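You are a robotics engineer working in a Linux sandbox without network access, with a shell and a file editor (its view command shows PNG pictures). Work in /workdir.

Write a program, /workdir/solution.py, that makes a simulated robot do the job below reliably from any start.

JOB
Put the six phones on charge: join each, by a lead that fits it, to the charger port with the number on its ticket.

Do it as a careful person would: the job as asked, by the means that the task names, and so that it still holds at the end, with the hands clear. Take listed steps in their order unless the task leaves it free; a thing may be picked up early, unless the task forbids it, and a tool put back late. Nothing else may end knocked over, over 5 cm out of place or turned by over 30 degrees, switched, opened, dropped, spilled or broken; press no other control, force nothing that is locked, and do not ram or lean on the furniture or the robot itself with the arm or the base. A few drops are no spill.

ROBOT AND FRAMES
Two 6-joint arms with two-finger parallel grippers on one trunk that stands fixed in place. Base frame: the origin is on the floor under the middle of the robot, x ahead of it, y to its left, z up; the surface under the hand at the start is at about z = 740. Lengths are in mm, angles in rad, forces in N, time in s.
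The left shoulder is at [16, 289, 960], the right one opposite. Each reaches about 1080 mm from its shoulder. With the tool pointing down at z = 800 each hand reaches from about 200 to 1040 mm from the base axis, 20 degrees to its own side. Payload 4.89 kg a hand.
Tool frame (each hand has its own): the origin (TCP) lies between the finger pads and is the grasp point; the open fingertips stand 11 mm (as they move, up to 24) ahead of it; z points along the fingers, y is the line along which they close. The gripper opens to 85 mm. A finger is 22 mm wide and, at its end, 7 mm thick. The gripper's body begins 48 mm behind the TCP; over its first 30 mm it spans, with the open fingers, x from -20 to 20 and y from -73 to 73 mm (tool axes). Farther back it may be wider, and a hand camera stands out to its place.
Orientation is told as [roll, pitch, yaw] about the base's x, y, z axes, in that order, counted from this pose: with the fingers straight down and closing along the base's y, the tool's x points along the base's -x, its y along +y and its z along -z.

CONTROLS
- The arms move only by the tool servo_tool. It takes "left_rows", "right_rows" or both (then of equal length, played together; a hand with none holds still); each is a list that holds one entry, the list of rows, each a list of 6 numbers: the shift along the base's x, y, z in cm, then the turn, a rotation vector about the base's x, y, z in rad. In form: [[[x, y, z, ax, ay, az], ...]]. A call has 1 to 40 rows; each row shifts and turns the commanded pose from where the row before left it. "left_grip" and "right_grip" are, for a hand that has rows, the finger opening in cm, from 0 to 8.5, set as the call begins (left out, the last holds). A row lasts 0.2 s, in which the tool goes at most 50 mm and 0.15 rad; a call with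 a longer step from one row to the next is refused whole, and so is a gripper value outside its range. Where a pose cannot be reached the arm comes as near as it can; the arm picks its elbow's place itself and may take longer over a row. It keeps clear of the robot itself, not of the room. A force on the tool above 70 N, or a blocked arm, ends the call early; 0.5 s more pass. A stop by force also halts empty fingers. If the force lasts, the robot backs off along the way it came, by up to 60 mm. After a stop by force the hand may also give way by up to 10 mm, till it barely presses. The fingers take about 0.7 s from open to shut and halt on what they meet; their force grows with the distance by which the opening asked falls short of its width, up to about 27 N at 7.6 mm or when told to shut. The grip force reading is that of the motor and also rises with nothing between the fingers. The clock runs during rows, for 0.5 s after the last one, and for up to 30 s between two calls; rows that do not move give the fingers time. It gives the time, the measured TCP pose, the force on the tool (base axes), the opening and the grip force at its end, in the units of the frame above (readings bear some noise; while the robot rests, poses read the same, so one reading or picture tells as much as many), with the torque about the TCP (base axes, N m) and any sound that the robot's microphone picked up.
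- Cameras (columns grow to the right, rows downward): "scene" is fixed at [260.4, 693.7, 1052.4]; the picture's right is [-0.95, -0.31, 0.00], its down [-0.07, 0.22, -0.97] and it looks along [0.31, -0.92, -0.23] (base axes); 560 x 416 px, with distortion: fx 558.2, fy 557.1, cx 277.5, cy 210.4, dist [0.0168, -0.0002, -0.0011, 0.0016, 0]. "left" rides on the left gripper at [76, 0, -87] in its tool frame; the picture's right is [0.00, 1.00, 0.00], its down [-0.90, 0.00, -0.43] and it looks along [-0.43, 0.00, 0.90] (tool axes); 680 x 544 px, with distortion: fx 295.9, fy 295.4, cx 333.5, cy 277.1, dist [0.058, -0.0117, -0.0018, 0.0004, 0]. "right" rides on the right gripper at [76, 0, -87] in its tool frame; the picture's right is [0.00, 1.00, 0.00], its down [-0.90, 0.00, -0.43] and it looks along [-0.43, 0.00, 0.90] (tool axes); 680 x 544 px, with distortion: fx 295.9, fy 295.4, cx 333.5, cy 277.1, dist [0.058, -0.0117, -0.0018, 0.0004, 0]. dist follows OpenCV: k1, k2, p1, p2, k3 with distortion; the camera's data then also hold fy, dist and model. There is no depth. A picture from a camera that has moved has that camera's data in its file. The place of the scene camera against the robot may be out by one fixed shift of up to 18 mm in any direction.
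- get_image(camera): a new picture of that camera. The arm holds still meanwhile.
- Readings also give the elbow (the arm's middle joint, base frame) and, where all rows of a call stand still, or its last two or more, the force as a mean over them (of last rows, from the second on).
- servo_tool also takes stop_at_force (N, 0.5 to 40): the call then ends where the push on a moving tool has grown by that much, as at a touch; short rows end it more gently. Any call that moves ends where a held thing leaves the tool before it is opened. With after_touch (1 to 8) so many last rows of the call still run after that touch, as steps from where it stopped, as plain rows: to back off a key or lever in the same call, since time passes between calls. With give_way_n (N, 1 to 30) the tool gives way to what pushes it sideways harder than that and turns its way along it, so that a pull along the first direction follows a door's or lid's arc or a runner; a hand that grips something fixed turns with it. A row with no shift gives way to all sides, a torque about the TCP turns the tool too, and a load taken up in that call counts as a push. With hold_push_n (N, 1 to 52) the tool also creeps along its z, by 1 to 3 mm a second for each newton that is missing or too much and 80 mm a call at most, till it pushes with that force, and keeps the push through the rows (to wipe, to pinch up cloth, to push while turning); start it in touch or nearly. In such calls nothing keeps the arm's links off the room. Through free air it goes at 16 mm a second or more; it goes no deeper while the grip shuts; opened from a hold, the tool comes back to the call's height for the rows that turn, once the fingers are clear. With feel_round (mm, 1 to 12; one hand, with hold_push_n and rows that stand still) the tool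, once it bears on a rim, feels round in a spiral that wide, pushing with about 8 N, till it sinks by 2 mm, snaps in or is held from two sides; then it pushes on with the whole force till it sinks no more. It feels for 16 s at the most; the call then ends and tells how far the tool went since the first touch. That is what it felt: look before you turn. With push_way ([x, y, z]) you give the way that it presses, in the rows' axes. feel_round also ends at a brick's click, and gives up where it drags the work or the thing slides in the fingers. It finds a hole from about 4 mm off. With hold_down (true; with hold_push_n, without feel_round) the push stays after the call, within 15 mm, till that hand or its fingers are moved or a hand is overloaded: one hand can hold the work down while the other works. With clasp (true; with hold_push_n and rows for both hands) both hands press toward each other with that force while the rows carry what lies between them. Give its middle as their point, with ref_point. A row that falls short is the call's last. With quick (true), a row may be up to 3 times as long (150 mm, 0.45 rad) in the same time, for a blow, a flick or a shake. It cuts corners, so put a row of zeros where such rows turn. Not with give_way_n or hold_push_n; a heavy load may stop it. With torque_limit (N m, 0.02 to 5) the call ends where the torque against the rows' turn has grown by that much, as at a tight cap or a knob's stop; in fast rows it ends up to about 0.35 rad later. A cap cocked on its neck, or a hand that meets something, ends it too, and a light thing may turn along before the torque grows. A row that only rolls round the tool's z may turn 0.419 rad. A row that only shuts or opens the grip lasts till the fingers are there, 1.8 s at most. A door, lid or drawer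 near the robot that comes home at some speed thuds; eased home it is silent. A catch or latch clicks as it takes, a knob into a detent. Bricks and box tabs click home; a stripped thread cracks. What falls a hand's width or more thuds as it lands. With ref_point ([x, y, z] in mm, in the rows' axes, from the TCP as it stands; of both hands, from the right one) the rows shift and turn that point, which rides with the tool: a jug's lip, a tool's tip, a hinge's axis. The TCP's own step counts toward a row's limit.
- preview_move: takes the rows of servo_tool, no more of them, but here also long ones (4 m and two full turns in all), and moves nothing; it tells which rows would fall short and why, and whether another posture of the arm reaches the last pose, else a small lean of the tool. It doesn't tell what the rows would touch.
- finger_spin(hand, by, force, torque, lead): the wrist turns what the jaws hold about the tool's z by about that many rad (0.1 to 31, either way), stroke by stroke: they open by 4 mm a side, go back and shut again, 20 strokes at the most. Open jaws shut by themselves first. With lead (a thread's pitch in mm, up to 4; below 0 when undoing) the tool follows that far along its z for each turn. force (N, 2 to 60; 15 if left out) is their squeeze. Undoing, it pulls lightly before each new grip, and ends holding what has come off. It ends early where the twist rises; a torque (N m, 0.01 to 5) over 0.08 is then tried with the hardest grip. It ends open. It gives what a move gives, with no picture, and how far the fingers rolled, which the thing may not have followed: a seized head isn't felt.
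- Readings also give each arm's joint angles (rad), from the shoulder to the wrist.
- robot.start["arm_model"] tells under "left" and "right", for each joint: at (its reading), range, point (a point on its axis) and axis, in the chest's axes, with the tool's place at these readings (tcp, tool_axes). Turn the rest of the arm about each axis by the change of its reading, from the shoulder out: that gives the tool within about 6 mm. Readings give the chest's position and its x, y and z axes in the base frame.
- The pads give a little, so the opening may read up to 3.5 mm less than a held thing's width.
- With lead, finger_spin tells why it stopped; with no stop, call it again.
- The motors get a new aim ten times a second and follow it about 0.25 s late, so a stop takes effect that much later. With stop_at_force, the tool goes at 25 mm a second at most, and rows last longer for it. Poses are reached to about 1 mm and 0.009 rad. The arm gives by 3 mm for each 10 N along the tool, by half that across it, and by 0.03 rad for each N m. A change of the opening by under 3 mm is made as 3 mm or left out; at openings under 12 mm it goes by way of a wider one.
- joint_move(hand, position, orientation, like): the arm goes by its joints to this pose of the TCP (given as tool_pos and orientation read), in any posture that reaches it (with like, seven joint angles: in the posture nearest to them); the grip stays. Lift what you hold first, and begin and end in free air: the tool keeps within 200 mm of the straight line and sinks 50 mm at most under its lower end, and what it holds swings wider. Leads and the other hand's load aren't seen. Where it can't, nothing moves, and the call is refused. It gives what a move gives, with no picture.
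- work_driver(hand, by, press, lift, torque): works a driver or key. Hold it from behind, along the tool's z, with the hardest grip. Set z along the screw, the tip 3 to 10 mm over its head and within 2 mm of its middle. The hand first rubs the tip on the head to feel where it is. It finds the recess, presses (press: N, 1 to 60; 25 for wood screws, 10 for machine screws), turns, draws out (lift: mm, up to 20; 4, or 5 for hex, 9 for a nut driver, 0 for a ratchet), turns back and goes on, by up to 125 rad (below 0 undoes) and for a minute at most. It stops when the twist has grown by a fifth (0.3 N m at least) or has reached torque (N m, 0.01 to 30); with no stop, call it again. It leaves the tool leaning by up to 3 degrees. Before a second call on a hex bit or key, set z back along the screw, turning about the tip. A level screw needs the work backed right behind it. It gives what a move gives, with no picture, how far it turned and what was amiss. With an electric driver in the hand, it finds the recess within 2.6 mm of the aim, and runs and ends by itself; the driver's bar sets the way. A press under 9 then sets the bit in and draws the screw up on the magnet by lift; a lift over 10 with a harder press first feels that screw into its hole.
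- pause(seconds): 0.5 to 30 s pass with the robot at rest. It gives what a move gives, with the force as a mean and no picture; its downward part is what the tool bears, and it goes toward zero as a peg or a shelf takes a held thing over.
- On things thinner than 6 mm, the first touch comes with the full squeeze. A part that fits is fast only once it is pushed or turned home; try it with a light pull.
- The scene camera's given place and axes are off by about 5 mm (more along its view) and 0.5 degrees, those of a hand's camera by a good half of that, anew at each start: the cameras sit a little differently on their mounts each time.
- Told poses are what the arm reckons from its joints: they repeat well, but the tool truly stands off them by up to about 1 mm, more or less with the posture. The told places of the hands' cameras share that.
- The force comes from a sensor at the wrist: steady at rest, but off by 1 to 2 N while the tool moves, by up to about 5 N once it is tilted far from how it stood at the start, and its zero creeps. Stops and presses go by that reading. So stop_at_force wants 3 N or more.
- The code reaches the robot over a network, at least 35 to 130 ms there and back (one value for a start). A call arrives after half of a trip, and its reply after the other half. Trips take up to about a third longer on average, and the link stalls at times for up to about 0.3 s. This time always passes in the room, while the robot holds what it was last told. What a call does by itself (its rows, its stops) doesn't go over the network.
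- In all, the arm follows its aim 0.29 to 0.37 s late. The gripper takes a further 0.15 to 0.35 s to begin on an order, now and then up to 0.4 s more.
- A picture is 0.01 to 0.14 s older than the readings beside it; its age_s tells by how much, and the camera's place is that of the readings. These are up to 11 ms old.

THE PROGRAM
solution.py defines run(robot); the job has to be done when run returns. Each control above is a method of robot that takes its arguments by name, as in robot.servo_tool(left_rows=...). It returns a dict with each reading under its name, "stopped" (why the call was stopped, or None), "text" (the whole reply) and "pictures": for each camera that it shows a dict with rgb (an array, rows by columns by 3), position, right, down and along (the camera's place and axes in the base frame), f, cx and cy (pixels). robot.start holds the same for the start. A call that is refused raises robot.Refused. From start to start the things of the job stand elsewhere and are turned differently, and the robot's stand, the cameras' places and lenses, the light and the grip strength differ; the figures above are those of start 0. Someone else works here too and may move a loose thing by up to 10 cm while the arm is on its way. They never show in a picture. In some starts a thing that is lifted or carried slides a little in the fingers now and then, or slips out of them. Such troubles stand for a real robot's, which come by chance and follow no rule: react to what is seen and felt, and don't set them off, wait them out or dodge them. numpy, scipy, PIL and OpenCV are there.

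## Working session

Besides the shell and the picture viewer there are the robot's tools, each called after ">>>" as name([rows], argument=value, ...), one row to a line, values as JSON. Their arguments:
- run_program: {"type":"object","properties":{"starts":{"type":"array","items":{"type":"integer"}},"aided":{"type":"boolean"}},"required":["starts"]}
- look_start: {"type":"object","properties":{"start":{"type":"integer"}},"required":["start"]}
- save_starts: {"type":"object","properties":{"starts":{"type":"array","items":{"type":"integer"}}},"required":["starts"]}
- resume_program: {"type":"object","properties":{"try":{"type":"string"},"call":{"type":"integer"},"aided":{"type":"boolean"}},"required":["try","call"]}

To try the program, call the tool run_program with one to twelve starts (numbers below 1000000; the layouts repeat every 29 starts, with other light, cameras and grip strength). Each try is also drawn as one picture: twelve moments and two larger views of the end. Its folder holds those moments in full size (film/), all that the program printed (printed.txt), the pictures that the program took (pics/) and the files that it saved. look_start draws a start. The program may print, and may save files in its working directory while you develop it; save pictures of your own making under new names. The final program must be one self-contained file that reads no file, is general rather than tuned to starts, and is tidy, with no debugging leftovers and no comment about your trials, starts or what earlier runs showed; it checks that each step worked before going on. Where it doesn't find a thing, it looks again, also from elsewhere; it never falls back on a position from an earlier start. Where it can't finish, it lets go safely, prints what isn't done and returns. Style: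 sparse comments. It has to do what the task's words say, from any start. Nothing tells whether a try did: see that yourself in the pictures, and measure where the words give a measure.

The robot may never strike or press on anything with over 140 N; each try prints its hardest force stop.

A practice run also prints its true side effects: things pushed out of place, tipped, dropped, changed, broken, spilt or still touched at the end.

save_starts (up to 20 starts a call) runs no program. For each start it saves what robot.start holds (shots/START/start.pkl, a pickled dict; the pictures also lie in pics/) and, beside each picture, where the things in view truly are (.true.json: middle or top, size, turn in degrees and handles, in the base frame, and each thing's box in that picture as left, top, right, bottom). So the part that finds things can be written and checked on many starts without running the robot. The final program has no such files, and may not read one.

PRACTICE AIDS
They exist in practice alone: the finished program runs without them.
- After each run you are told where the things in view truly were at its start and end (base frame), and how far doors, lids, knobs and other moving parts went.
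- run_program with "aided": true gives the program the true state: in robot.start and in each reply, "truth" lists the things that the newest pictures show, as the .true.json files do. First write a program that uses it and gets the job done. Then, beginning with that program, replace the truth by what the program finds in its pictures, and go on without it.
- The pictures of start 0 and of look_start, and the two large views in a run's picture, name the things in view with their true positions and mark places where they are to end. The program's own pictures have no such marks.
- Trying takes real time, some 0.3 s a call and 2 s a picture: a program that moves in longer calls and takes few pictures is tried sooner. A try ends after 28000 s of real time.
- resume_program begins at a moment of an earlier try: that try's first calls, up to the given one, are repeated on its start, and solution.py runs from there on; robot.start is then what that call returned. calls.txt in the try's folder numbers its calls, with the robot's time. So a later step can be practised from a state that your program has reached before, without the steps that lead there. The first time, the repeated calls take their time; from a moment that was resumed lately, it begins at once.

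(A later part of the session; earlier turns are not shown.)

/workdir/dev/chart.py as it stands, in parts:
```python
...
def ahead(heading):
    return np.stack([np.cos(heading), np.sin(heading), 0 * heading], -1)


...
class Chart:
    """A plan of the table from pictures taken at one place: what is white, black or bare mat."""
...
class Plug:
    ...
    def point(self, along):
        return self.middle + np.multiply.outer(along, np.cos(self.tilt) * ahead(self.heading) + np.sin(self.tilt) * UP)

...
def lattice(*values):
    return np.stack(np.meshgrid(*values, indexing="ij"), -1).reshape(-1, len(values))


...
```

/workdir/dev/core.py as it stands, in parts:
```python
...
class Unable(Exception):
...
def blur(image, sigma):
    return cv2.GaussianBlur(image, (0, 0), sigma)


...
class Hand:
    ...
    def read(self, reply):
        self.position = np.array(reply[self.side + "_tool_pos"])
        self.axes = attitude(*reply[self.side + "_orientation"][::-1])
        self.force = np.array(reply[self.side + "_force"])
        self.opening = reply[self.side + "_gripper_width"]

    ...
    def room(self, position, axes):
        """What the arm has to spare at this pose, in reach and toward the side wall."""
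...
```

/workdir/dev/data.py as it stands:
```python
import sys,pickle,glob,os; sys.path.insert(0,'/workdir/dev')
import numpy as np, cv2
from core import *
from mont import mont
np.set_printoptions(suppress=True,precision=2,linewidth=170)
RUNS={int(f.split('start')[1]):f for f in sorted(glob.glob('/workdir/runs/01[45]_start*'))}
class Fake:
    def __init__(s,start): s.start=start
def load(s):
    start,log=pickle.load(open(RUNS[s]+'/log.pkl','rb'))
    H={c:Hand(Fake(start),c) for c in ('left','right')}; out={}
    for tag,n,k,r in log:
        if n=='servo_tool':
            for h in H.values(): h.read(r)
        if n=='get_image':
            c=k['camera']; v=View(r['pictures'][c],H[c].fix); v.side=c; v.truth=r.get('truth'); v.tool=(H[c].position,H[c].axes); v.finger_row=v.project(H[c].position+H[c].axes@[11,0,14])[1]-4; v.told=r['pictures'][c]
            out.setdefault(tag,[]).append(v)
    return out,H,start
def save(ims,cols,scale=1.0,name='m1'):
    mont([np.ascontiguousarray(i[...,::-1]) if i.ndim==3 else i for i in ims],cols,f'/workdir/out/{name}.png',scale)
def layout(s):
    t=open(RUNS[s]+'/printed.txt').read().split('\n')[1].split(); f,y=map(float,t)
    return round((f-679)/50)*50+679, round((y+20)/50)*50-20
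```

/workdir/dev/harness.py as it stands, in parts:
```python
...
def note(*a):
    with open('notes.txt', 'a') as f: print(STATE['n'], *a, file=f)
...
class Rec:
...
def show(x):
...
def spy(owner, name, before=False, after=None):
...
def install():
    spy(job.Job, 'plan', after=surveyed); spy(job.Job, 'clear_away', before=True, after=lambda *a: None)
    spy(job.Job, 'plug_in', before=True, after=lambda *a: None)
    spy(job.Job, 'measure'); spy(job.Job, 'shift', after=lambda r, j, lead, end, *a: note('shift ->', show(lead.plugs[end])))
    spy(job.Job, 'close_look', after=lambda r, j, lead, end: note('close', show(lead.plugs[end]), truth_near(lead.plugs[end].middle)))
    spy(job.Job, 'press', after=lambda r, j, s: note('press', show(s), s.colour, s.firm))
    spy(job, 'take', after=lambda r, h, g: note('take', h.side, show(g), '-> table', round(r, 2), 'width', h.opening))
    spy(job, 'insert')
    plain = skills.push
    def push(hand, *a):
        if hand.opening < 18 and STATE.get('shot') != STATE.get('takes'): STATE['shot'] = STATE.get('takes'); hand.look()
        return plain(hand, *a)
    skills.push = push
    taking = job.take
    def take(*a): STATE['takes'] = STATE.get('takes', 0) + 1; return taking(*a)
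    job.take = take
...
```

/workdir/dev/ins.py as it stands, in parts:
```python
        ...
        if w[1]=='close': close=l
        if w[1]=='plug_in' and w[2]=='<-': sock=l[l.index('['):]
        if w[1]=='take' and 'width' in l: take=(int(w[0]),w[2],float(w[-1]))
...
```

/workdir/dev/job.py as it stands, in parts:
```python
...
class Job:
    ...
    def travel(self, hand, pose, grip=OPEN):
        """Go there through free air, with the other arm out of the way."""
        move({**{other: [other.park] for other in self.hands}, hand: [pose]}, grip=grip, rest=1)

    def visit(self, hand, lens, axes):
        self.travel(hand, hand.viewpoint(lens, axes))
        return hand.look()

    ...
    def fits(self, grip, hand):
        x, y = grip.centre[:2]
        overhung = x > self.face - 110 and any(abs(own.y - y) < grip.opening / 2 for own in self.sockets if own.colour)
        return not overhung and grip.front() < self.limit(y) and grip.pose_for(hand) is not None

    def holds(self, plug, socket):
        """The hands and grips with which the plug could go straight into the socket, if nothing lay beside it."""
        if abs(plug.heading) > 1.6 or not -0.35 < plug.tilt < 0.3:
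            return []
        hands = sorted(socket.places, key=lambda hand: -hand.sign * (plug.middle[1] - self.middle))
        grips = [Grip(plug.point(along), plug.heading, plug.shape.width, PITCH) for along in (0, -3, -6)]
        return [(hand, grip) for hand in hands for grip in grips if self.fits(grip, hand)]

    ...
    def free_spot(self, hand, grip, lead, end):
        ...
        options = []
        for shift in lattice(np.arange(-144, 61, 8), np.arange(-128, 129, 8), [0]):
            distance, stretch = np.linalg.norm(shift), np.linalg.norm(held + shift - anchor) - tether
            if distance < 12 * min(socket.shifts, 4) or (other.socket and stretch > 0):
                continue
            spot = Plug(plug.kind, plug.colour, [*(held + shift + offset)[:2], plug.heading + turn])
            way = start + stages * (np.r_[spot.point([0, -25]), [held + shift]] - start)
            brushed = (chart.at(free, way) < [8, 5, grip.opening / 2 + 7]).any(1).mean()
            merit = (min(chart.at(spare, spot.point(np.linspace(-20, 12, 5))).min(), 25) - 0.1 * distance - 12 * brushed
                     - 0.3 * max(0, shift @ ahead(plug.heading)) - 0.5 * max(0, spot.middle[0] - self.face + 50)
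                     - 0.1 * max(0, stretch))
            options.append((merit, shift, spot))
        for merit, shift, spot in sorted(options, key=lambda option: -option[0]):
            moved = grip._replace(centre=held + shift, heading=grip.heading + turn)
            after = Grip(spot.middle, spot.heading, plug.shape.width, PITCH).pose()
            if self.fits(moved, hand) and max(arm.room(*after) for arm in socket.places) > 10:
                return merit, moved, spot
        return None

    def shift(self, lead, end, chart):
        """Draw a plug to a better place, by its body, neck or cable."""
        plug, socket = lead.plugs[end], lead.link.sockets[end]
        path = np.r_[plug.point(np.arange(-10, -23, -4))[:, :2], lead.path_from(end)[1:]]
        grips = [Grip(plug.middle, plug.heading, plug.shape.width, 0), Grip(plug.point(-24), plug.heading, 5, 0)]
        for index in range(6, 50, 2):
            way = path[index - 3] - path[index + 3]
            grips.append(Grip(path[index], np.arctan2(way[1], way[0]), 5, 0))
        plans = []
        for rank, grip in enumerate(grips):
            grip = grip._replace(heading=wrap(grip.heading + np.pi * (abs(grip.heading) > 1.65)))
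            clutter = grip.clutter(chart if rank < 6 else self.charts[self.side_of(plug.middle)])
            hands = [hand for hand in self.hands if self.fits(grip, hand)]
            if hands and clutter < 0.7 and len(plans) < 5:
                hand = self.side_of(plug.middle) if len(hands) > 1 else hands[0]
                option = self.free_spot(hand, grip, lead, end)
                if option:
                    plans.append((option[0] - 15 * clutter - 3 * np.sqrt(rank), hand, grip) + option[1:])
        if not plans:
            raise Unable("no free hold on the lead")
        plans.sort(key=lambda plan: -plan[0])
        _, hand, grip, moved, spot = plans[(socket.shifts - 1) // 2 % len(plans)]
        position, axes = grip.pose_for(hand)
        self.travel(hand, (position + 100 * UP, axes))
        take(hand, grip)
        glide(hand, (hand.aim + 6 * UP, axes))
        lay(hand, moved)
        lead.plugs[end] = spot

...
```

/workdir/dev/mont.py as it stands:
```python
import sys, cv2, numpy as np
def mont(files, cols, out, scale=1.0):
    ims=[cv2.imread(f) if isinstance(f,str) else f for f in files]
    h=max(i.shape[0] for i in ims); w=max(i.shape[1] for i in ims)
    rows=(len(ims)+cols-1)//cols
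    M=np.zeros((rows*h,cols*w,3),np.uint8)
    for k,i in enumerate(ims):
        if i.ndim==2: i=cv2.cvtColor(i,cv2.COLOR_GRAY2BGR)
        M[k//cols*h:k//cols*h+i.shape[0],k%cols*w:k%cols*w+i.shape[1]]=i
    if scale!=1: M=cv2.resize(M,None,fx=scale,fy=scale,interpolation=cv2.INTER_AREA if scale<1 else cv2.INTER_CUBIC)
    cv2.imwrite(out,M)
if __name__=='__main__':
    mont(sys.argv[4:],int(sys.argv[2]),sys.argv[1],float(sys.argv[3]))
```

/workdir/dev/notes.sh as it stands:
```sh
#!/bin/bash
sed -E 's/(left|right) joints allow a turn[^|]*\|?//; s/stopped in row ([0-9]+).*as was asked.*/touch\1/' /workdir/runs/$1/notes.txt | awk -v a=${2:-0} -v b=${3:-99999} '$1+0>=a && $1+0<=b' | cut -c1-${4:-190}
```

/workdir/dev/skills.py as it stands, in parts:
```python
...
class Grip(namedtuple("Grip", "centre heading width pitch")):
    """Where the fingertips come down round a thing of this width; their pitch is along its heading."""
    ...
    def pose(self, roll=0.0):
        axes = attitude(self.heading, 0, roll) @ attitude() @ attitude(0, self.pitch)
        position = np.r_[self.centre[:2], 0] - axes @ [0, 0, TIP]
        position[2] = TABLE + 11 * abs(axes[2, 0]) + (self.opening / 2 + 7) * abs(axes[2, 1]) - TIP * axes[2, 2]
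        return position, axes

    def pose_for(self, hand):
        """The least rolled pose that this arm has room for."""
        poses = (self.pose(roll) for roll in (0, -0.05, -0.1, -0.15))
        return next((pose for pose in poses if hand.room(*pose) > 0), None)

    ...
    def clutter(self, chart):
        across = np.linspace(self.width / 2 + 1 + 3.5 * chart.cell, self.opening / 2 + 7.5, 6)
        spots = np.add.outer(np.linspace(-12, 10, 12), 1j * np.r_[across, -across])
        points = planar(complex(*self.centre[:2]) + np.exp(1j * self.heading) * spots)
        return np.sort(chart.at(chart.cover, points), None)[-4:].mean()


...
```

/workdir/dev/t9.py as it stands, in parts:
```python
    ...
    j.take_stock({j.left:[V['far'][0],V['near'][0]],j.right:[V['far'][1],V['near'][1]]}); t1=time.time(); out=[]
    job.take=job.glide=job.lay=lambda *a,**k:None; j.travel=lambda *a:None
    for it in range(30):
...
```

View /workdir/out/m1.png

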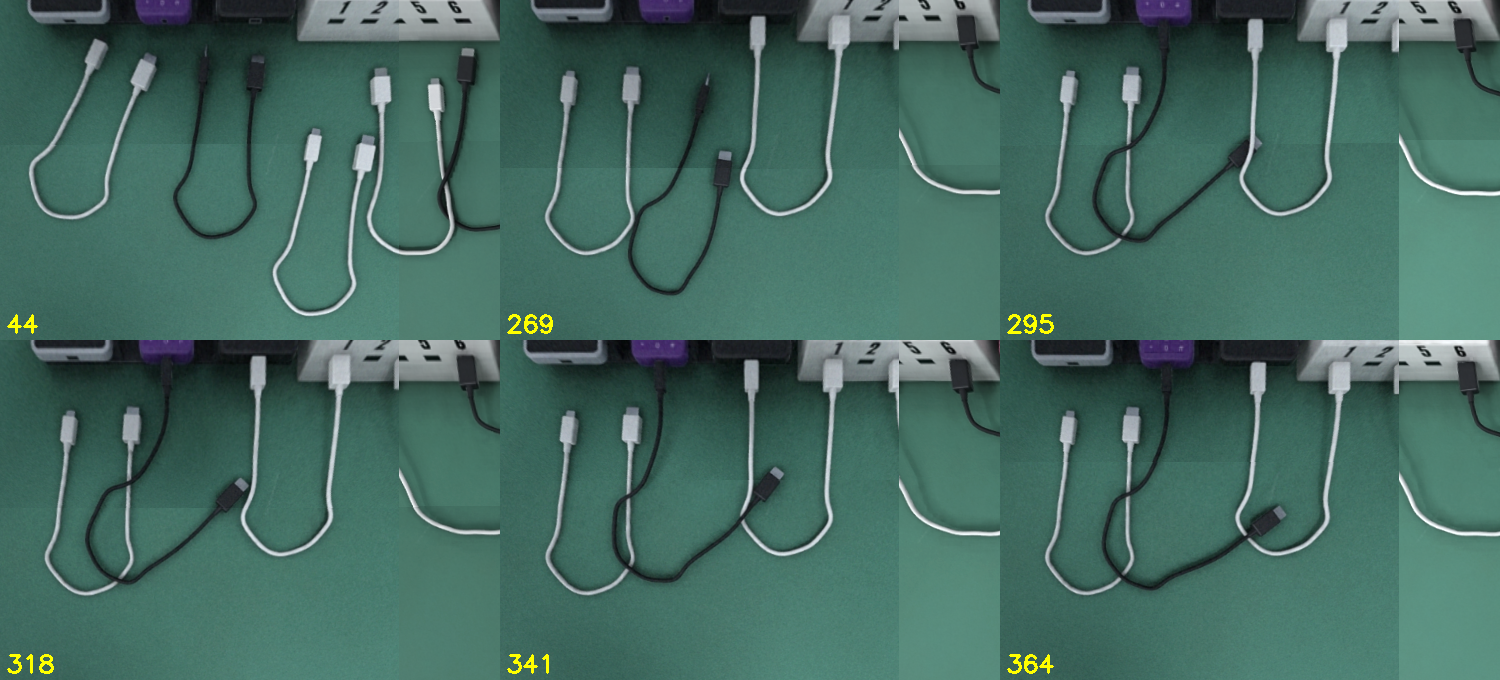

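```bash
cd /workdir/dev; f(){ ./notes.sh $1 $2 $3 170 | grep -v '      link' | grep -v '   \. ' | grep -v spare | grep -v insert | grep -v 'measure -> ()' | sed 's/plug_in <-  lead//' | sed 's/ cpu [0-9]*//'; }; f 019_start3 44 162 | grep -E 'shift|take|survey'; python seq.py 019_start3 -100 400 $(ls ../runs/019_start3/state_* | sed 's/.*state_//; s/.pkl//' | sort -n | awk 'NR==1||NR==3||NR==4||NR==6||NR==9||NR==16')
```

```text
44 survey 12 plugs order 1:m40 6:m40 3:m40 4:m40 5:m40 2:m40
56 take left grip([790.7   9.6] -11d w9 p0) -> table 740.2 width 9.3
61 shift -> <b.round 774.7,65.6 0d s1.00>
67 survey 12 plugs order 1:m40 6:m40 3:m40 4:m40 5:m40 2:m40
79 take left grip([781.2 -41.8] -11d w16 p0) -> table 740.1 width 15.9
84 shift -> <b.wide 773.2,-73.8 0d s1.00>
90 survey 12 plugs order 1:m40 6:m40 3:m40 4:m40 5:m40 2:m40
102 take left grip([772.8 -74.7] -18d w16 p0) -> table 740.3 width 15.9
107 shift -> <b.wide 748.8,-66.7 0d s1.00>
113 survey 12 plugs order 1:m40 6:m40 3:m40 4:m40 5:m40 2:m40
125 take left grip([677.1 -48.6] -16d w5 p0) -> table 740.5 width 2.9
130 shift -> <b.wide 608.2,-44.3 -6d s1.00>
136 survey 12 plugs order 1:m40 6:m40 3:m40 2:m40 4:m40 5:m40
148 take left grip([683.6  36.8] 4d w9 p0) -> table 740.2 width 8.7
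153 shift -> <b.round 675.6,60.8 0d s1.00>
159 survey 12 plugs order 1:m40 3:m40 6:m40 2:m40 4:m40 5:m40
```

View /workdir/out/m1.png

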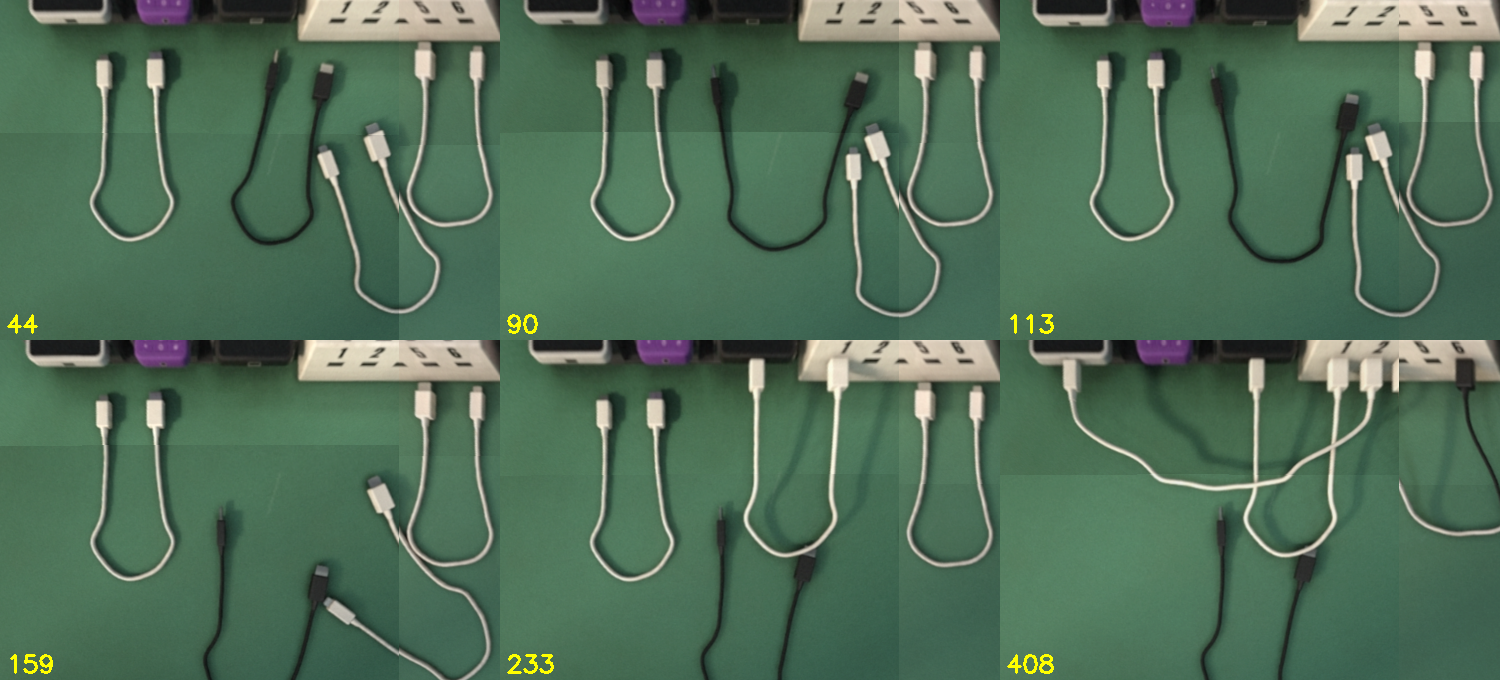

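```bash
cd /workdir/dev; cat > sub.py <<'EOF'
def sub(path, old, new):
    s=open(path).read(); assert s.count(old)==1,(path,old[:60],s.count(old)); open(path,'w').write(s.replace(old,new))
EOF
python - <<'EOF'
from sub import sub
sub('job.py','''        return [(hand, grip) for hand in hands for grip in grips if self.fits(grip, hand)]''',
'''        return [(hand, grip) for hand in hands for grip in grips if self.fits(grip, hand) and hand.room(*grip.pose()) > 0]''')
sub('job.py','Grip(plug.point(-24), plug.heading, 5, 0)]','Grip(plug.point(-27), plug.heading, 5, 0)]')
sub('job.py','for index in range(6, 50, 2):','for index in range(7, 50, 2):')
sub('job.py','''            merit = (min(chart.at(spare, spot.point(np.linspace(-20, 12, 5))).min(), 25) - 0.1 * distance - 12 * brushed
                     - 0.3 * max(0, shift @ ahead(plug.heading)) - 0.5 * max(0, spot.middle[0] - self.face + 50)
                     - 0.1 * max(0, stretch))
''','''            between = np.linspace(spot.tail, other.tail, 20)
            astride = (chart.at(spare, between) == 0).mean() * np.linalg.norm(spot.tail - other.tail) * (not other.socket)
            merit = (min(chart.at(spare, spot.point(np.linspace(-20, 12, 5))).min(), 25) - 0.1 * distance - 12 * brushed
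                     - 0.3 * max(0, shift @ ahead(plug.heading)) - 0.5 * max(0, spot.middle[0] - self.face + 50)
                     - 0.1 * max(0, stretch) - 0.12 * astride)
''')
sub('job.py','''        position, axes = grip.pose_for(hand)
        self.travel(hand, (position + 100 * UP, axes))
        take(hand, grip)
''','''        if grip.width == 5:
            grip = self.centre_on_cable(hand, grip, plug.colour)
        position, axes = grip.pose_for(hand)
        self.travel(hand, (position + 80 * UP, axes))
        take(hand, grip)
''')
sub('job.py','''    def shift(self, lead, end, chart):''','''    def centre_on_cable(self, hand, grip, colour):
        """This grip set right by a look from straight above."""
        x, y = grip.centre[:2]
        chart = Chart([self.visit(hand, [x, y, TABLE + 170], grip.pose()[1])], x - 40, x + 40, y - 40, y + 40, 0.5)
        grips = [grip._replace(centre=[x, y, AXIS] + aside * ahead(grip.heading + np.pi / 2), heading=grip.heading + turn)
                 for aside, turn in lattice(np.arange(-7, 7.1, 0.5), [0, -0.1, 0.1, -0.2, 0.2])]

        def merit(option):
            line = option.centre + np.outer(np.linspace(-11, 11, 9), ahead(option.heading))
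            return chart.at(blur(getattr(chart, colour), 2), line).mean() - option.clutter(chart)

        grip = max((option for option in grips if self.fits(option, hand)), key=merit, default=None)
        if grip is None or merit(grip) < 0.15:
            raise Unable("the cable does not lie free")
        return grip

    def shift(self, lead, end, chart):''')
sub('harness.py',"spy(job.Job, 'measure');","spy(job.Job, 'measure', after=lambda r, j, h, s: s and note('measure ->', show(r))); spy(job.Job, 'centre_on_cable', after=lambda r, j, h, g, c: note('centre', show(g), '->', show(r)));")
sub('ins.py',"sock=l[l.index('['):]","sock=w[3][:5]")
sub('t9.py',"j.travel=lambda *a:None","j.travel=lambda *a:None; j.centre_on_cable=lambda h,g,c:g")
EOF
python t9.py
```

```text
0 1a 1w s5w(-16,-16) 6w 6a 3w 3a 4a 4w s2w(0,-24) 2a 2w 5a 5w 3.4
1 s4a(0,16) s4w(-80,-40) 1a 1w 3w 3a 6a 6w 4w 4a 5a 5w s2w(3,-36) 2a 2w 4.9
2 s4w(-48,19) s5a(-52,-21) 1a 1w s3a(-80,16) 6w 6a 3a 3w 4a 4w 5a 5w 2a 2w 5.4
3 s4a(-16,56) s4w(-8,112) s5w(-49,3) 1a 1w s6w(-16,-24) 3w 3a 6a 6w s2w(-40,16) 4a 4w 2a 2w 5a 5w 8.1
4 s4w(-16,23) s5a(-40,94) 1w 1a 6w 6a 3w 3a 4a 4w 2a 2w s5w(-16,32) 5a 5w 5.9
5 1a 1w s3a(-56,70) 6w 6a 3w 3a 4a 4w 2a 2w 5a 5w 1.9
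6 s4w(-95,58) s5a(-64,16) s2a(-54,26) 1a 1w 6a 6w 3w 3a 4a 4w 5a 5w s2w(-38,33) 2a 2w 7.3
7 s4w(-42,-26) 1a 1w s6w(-56,-23) 3w 3a 6a 6w 4a 4w 5a 5w s2w(-40,32) 2a 2w 5.3
8 s5a(-64,0) 1w 1a s3a(-23,22) 6w 6a 3w 3a 4a 4w 2a 2w 5a 5w 3.8
9 1a 1w s3a(-32,56) 6a 6w 3w 3a s4w(-8,-16) 4a 4w 5a 5w 2a 2w 3.4
10 s4w(-88,64) 1a 1w 6a 6w 3w 3a 4a 4w 5a 5w 2a 2w 2.0
11 s4w(-104,40) 1a 1w 6w 6a 3w 3a s2w(-14,18) 4a 4w 5a 5w 2a 2w 3.4
12 s6a(-43,-16) s4w(-8,16) s5a(-5,19) 1a 1w s6w(-20,-29) 3a 3w 6a 6w 4a 4w 2a 2w s5w(-62,-2) 5a 5w 9.6
13 1a 1w 6a 6w 3w 3a 4a 4w 5a 5w s2w(-38,34) 2a 2w 1.9
22 s5a(-40,93) 1a 1w 3a 3w 6a 6w s4w(-8,-16) 4a 4w s2w(-29,-34) 2a 2w s5w(-8,37) 5a 5w 7.0
25 s4a(-8,24) s4w(-8,80) s5a(8,16) 1a 1w s6w(-32,-24) 3a 3w 6a 6w s2w(-21,12) 4a 4w 2a 2w 5a 5w 9.6
```

```bash
cd /workdir; ls; cat solution.py; wc -l dev/*.py; ls runs 2>/dev/null | tail
```

```text
dev
out
pics
runs
shots
solution.py
start0
import sys
sys.path.insert(0,'/workdir/dev')
from harness import run
    29 dev/base.py
    38 dev/base2.py
    29 dev/cam.py
   185 dev/chart.py
    17 dev/cl.py
    39 dev/collect.py
   198 dev/core.py
    23 dev/data.py
    14 dev/drift.py
     9 dev/drift2.py
    14 dev/drift3.py
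    14 dev/exp1.py
    68 dev/fixture.py
    87 dev/harness.py
    20 dev/ins.py
    14 dev/ins2.py
   546 dev/job.py
   437 dev/job_v1.py
    13 dev/mont.py
    52 dev/pads.py
    26 dev/pads2.py
    41 dev/seq.py
   103 dev/skills.py
    18 dev/slide.py
     3 dev/stub.py
     2 dev/sub.py
    20 dev/sumry.py
    21 dev/t1.py
    18 dev/t2.py
    13 dev/t3.py
    16 dev/t4.py
    31 dev/t5.py
    25 dev/t6.py
    14 dev/t7.py
    16 dev/t8.py
    26 dev/t9.py
    11 dev/tr.py
    57 dev/tracer.py
     8 dev/v1.py
  2315 total
019_start12
019_start14
019_start15
019_start16
019_start2
019_start3
019_start4
019_start6
019_start7
019_start9
```

```bash
cd /workdir/dev; cat core.py fixture.py
```

```text
import cv2
import numpy as np
from scipy import ndimage, optimize
from scipy.spatial.transform import Rotation

TABLE = 740.0
OPEN = 85.0
UP = np.array([0.0, 0.0, 1.0])
STILL = [0.0] * 6


class Unable(Exception):
    pass


def attitude(yaw=0.0, pitch=0.0, roll=0.0):
    return Rotation.from_euler("xyz", [roll, pitch, yaw]).as_matrix() @ np.diag([-1.0, 1.0, -1.0])


def sample(image, uv):
    flat = np.asarray(uv, np.float32).reshape(1, -1, 2)
    values = [cv2.remap(image, flat[:, i:i + 32000], None, cv2.INTER_LINEAR, borderMode=cv2.BORDER_REPLICATE)
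              for i in range(0, flat.shape[1], 32000)]
    return np.concatenate(values, 1).reshape(np.shape(uv)[:-1])


def blur(image, sigma):
    return cv2.GaussianBlur(image, (0, 0), sigma)


def disc(size):
    return cv2.getStructuringElement(cv2.MORPH_ELLIPSE, (size, size))


class View:
    """A picture with its camera; fix is the mount's shift and turn in the camera's axes."""

    def __init__(self, picture, fix=np.zeros(6)):
        u, _, v = np.linalg.svd([picture[k] for k in ("right", "down", "along")])
        self.origin = np.asarray(picture["position"], float) + fix[:3] @ u @ v
        self.axes = Rotation.from_rotvec(fix[3:]).as_matrix() @ u @ v
        self.focal = np.array([picture["f"], picture.get("fy", picture["f"])])
        self.centre = np.array([picture["cx"], picture["cy"]])
        self.dist = np.asarray(picture.get("dist", np.zeros(5)), float)
        self.rgb = picture["rgb"]

    def project(self, points):
        q = (np.asarray(points, float) - self.origin) @ self.axes.T
        depth = np.maximum(q[..., 2], 1e-3)
        x, y = q[..., 0] / depth, q[..., 1] / depth
        r = np.minimum(x * x + y * y, 3.0)
        k1, k2, p1, p2, k3 = self.dist
        gain = 1 + r * (k1 + r * (k2 + r * k3))
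        bent = [x * gain + 2 * p1 * x * y + p2 * (r + 2 * x * x), y * gain + p1 * (r + 2 * y * y) + 2 * p2 * x * y]
        return np.stack(bent, -1) * self.focal + self.centre

    def drop(self, points, height):
        """Where the lines of sight through points meet a level plane."""
        rays = np.asarray(points, float) - self.origin
        return self.origin + rays * ((height - self.origin[2]) / rays[..., 2:])

    def warp(self, image, points):
        uv = self.project(points).astype(np.float32)
        return cv2.remap(image, uv[..., 0], uv[..., 1], cv2.INTER_LINEAR)


def calibrate(picture, position, axes, opening):
    """The hand camera's mounting error, from the grey backs of the two open finger pads."""
    spots = []
    for side in (1, -1):
        inner, outer = side * (opening / 2 + 1.27), side * (opening / 2 + 6.5)
        spots += [[11, inner, z, 0, side, 0] for z in np.linspace(-24.5, 5, 16)]
        spots += [[11, outer, z, 0, -side, 0] for z in np.linspace(-24.5, -3, 12)]
        spots += [[11, y, -26.5, 0, 0, 1] for y in np.linspace(inner + 1.5 * side, outer - side, 6)]
    spots = np.array(spots)
    points, inward = position + spots[:, :3] @ axes.T, spots[:, 3:] @ axes.T
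    grey = picture["rgb"].astype(np.float32).mean(2)
    view, soft = View(picture), blur(grey, 1.5)
    steps = [np.arange(-span, span + 0.1, 0.8) for span in (7.2, 7.2, 12.8)]
    shifts = np.stack(np.meshgrid(*steps), -1).reshape(-1, 1, 3)
    bright, dark = (sample(soft, view.project((points + s * inward)[::2] - shifts @ view.axes)) for s in (0.7, -0.7))
    fix = np.r_[shifts[np.sqrt(np.clip(bright - dark, 0, None)).sum(1).argmax(), 0], 0, 0, 0]
    grey = blur(grey, 0.7)
    spread = np.array([2, 2, 4, 0.003, 0.003, 0.003])
    for reach in (4, 2, 2):
        view = View(picture, fix)
        uv = view.project(points)
        normal = (view.project(points + np.cross(inward, axes[:, 0])) - uv)[:, ::-1] * [1, -1]
        normal *= ((view.project(points + inward) - uv) * normal).sum(1, keepdims=True)
        normal /= np.linalg.norm(normal, axis=1, keepdims=True)
        offsets = np.arange(-reach, reach + 0.01, 0.1)
        bright, dark = (sample(grey, uv[:, None] + (offsets[:, None] + s) * normal[:, None]) for s in (0.7, -0.7))
        weight = np.clip(bright - dark - 0.6 * (bright - dark).max(1, keepdims=True), 1e-6, None)
        edge = uv + (weight @ offsets / weight.sum(1))[:, None] * normal

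        def misfit(f):
            return np.r_[((View(picture, f).project(points) - edge) * normal).sum(1) / 0.3, f / spread]

        fix = optimize.least_squares(misfit, fix, loss="soft_l1", x_scale=spread).x
    return fix, np.abs(misfit(fix)[:-6]).mean() * 0.3


class Hand:
    """One arm: its readings, its commanded pose and its camera."""

    def __init__(self, robot, side):
        self.robot, self.side = robot, side
        self.sign = 1 if side == "left" else -1
        self.read(robot.start)
        self.aim, self.aim_axes = self.position, self.axes
        picture = robot.start["pictures"][side]
        self.fix, _ = calibrate(picture, self.position, self.axes, self.opening)
        self.lens = (View(picture, self.fix).origin - self.position) @ self.axes
        self.base = np.add(robot.start["chest position"], robot.start["arm_model"][side]["point"][0])
        self.park = np.array([480.0, 380 * self.sign, 1120]), attitude()
        self.wall = -np.inf

    def read(self, reply):
        self.position = np.array(reply[self.side + "_tool_pos"])
        self.axes = attitude(*reply[self.side + "_orientation"][::-1])
        self.force = np.array(reply[self.side + "_force"])
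        self.opening = reply[self.side + "_gripper_width"]

    def rows(self, path, step):
        rows = []
        for position, axes in path:
            shift = np.asarray(position) - self.aim
            turn = Rotation.from_matrix(axes @ self.aim_axes.T).as_rotvec()
            count = int(np.ceil(max(1, np.linalg.norm(shift) / step, np.linalg.norm(turn) / 0.14)))
            rows += [np.r_[shift / 10, turn] / count] * count
            self.aim, self.aim_axes = np.array(position, float), axes
        return [list(map(float, row)) for row in rows]

    def room(self, position, axes):
        """What the arm has to spare at this pose, in reach and toward the side wall."""
        wrist = position - 242 * axes[:, 2] - self.base
        bearing = np.arctan2(wrist[1], wrist[0]) + self.sign * np.arcsin(134 / max(np.hypot(*wrist[:2]), 134))
        inward = self.sign * np.array([np.sin(bearing), -np.cos(bearing), 0])
        forward = self.sign * np.cross(inward, axes[:, 2])
        forearm_end = wrist - 100 * forward / np.linalg.norm(forward) - 127 * inward
        return min(800 - np.linalg.norm(forearm_end), self.base[1] + forearm_end[1] - self.wall - 80)

    def viewpoint(self, lens, axes):
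        """The tool pose that puts the camera at lens, or as near to it as the arm has room for."""
        position = np.asarray(lens, float) - axes @ self.lens
        for _ in range(40):
            if self.room(position, axes) < 0:
                position[:2] += 0.02 * ([500, 150 * self.sign] - position[:2])
        return position, axes

    def look(self):
        view = View(self.robot.get_image(camera=self.side)["pictures"][self.side], self.fix)
        view.finger_row = view.project(self.position + self.axes @ [11, 0, 27 - self.opening / 6.5])[1] - 4
        return view


def move(paths, step=45.0, grip=None, rest=0, **options):
    """Play the hands' paths, lists of (position, axes), together."""
    rows = {hand: hand.rows(path, step) for hand, path in paths.items()}
    length = max(map(len, rows.values())) + rest
    for first in range(0, length, 40):
        orders = dict(options)
        for hand, own in rows.items():
            orders[hand.side + "_rows"] = [(own + [STILL] * length)[first:min(first + 40, length)]]
            if grip is not None:
                orders[hand.side + "_grip"] = float(grip) / 10
        reply = hand.robot.servo_tool(**orders)
        if reply["stopped"]:
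            break
    for hand in paths:
        hand.read(reply)
        if reply["stopped"] or (not options and np.linalg.norm(hand.force) < 3.5):
            hand.aim, hand.aim_axes = hand.position, hand.axes
    return reply


def level_grid(x0, x1, y0, y1, height, cell=1.0):
    x, y = np.meshgrid(np.arange(x0, x1, cell), np.arange(y0, y1, cell), indexing="ij")
    return np.stack([x, y, np.full_like(x, height)], -1)


def find_charger(view):
    """Front face x and middle y of the one broad white box with dark print on it."""
    grid = level_grid(450, 1150, -500, 400, TABLE + 56, 2.0)
    rgb = view.warp(view.rgb, grid).astype(np.float32)
    low = rgb.min(2)
    pale = (low > 0.72 * rgb.max(2)) & (low > 0.5 * np.percentile(low, 99))
    solid = ndimage.binary_fill_holes(cv2.morphologyEx(pale.astype(np.uint8), cv2.MORPH_CLOSE, disc(3)))
    labels, count = ndimage.label(cv2.morphologyEx(solid.astype(np.uint8), cv2.MORPH_OPEN, np.ones((17, 25))))
    for label in range(1, count + 1):
        blob = labels == label
        points = grid[blob]
        depth, width = np.ptp(points[:, :2], axis=0)
        if 70 < depth < 200 and 160 < width < 280 and (~pale[blob]).mean() > 0.02:
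            rear = points[points[:, 0] > points[:, 0].max() - 60]
            front = view.drop([np.percentile(points[:, 0], 0.5), 0, TABLE + 56], TABLE)[0]
            return front, (rear[:, 1].min() + rear[:, 1].max()) / 2
    return None
from core import *

HOLES = {"wide": (13.6, 5.7), "flat": (9.7, 3.6), "round": (4.7, 4.7)}


def find_digits(view, face, y0, y1, height):
    """Bold dark digits on a pale ground, left to right, as (y, picture of the digit)."""
    grid = level_grid(face - 2, face + 150, y0, y1, height, 0.5)
    rgb = blur(view.warp(view.rgb, grid).astype(np.float32), 0.8)
    low, red = rgb.min(2), rgb[..., 0]
    ground = cv2.morphologyEx(cv2.morphologyEx(low, cv2.MORPH_OPEN, disc(11)), cv2.MORPH_CLOSE, np.ones((1, 57)))
    ink = (1 - red / (ground + 1)) * (ground > 0.4 * np.percentile(ground, 98))
    labels, _ = ndimage.label(cv2.morphologyEx((ink > 0.45).astype(np.uint8), cv2.MORPH_OPEN, disc(3)))
    digits = []
    for label, (rows, cols) in enumerate(ndimage.find_objects(labels), 1):
        tall, wide = rows.stop - rows.start, cols.stop - cols.start
        if 28 < tall < 64 and 0.2 < wide / tall < 0.9 and (low[rows, cols] > 0.75 * ground[rows, cols]).any():
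            middle = (cols.start + cols.stop - 1) / 2, (rows.start + rows.stop - 1) / 2
            patch = cv2.getRectSubPix(blur((labels == label).astype(np.float32), 1.0), (tall, tall), middle)
            patch = cv2.resize(patch, (24, 24), interpolation=cv2.INTER_AREA).ravel()
            patch -= patch.mean()
            digits.append((y0 + middle[0] / 2, patch / np.linalg.norm(patch)))
    return sorted(digits, key=lambda digit: -digit[0])


def outline(kind, grow):
    half = np.array(HOLES[kind]) / 2
    if kind == "round":
        angles = np.linspace(0, 2 * np.pi, 32, endpoint=False)
        return (half[0] + grow) * np.c_[0 * angles, np.cos(angles), np.sin(angles)]
    long_sides = [[0, y, s * (half[1] + grow)] for s in (1, -1) for y in np.linspace(1 - half[0], half[0] - 1, 10)]
    ends = [[0, s * (half[0] + grow), z] for s in (1, -1) for z in np.linspace(0.8 - half[1], half[1] - 0.8, 6)]
    return np.array(long_sides + ends)


def find_socket(views, guess, kinds):
    """Triangulate the dark hole in its pale rim near guess: its place, kind and contrast."""
    views = sorted(views, key=lambda view: abs(view.origin[1] - guess[1]))[:3]
    views = [view for view in views if abs(view.origin[1] - guess[1]) < 110]
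    images = [blur(np.log(view.rgb.mean(2, dtype=np.float32) + 10), 0.4) for view in views]
    across = np.arange(-16, 16.1, 0.4)
    plane = np.stack(np.meshgrid([0], across, across, indexing="ij"), -1)[0] + guess
    found = []
    for kind in kinds:
        rim, hole = outline(kind, 0.45), outline(kind, -0.45)
        kernel = np.zeros((41, 41), np.float32)
        for ring, weight in ((outline(kind, 0.4), 1), (outline(kind, -0.8), -1)):
            np.add.at(kernel, tuple(np.rint(ring[:, 1:] / 0.4 + 20).astype(int).T), weight)
        peaks = []
        for depth in np.arange(-24, 6, 0.5):
            points = plane + [depth, 0, 0]
            response = cv2.matchTemplate(sum(v.warp(i, points) for v, i in zip(views, images)), kernel, cv2.TM_CCORR)
            row, col = np.unravel_index(response.argmax(), response.shape)
            peaks.append((response.max(), points[row + 20, col + 20]))

        def contrast(p):
            return np.mean([sample(i, v.project(p + rim)) - sample(i, v.project(p + hole))
                            for v, i in zip(views, images)])

        place = climb(contrast, max(peaks, key=lambda peak: peak[0])[1], [0.3] * 3)
        found.append((place, kind, contrast(place)))
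    return max(found, key=lambda item: item[2])


def climb(score, start, steps):
    simplex = start + np.r_[np.zeros((1, len(start))), np.diag(steps)]
    options = {"initial_simplex": simplex, "xatol": 0.01, "fatol": 1e-3, "maxfev": 250}
    return optimize.minimize(lambda p: -score(p), start, method="Nelder-Mead", options=options).x
```

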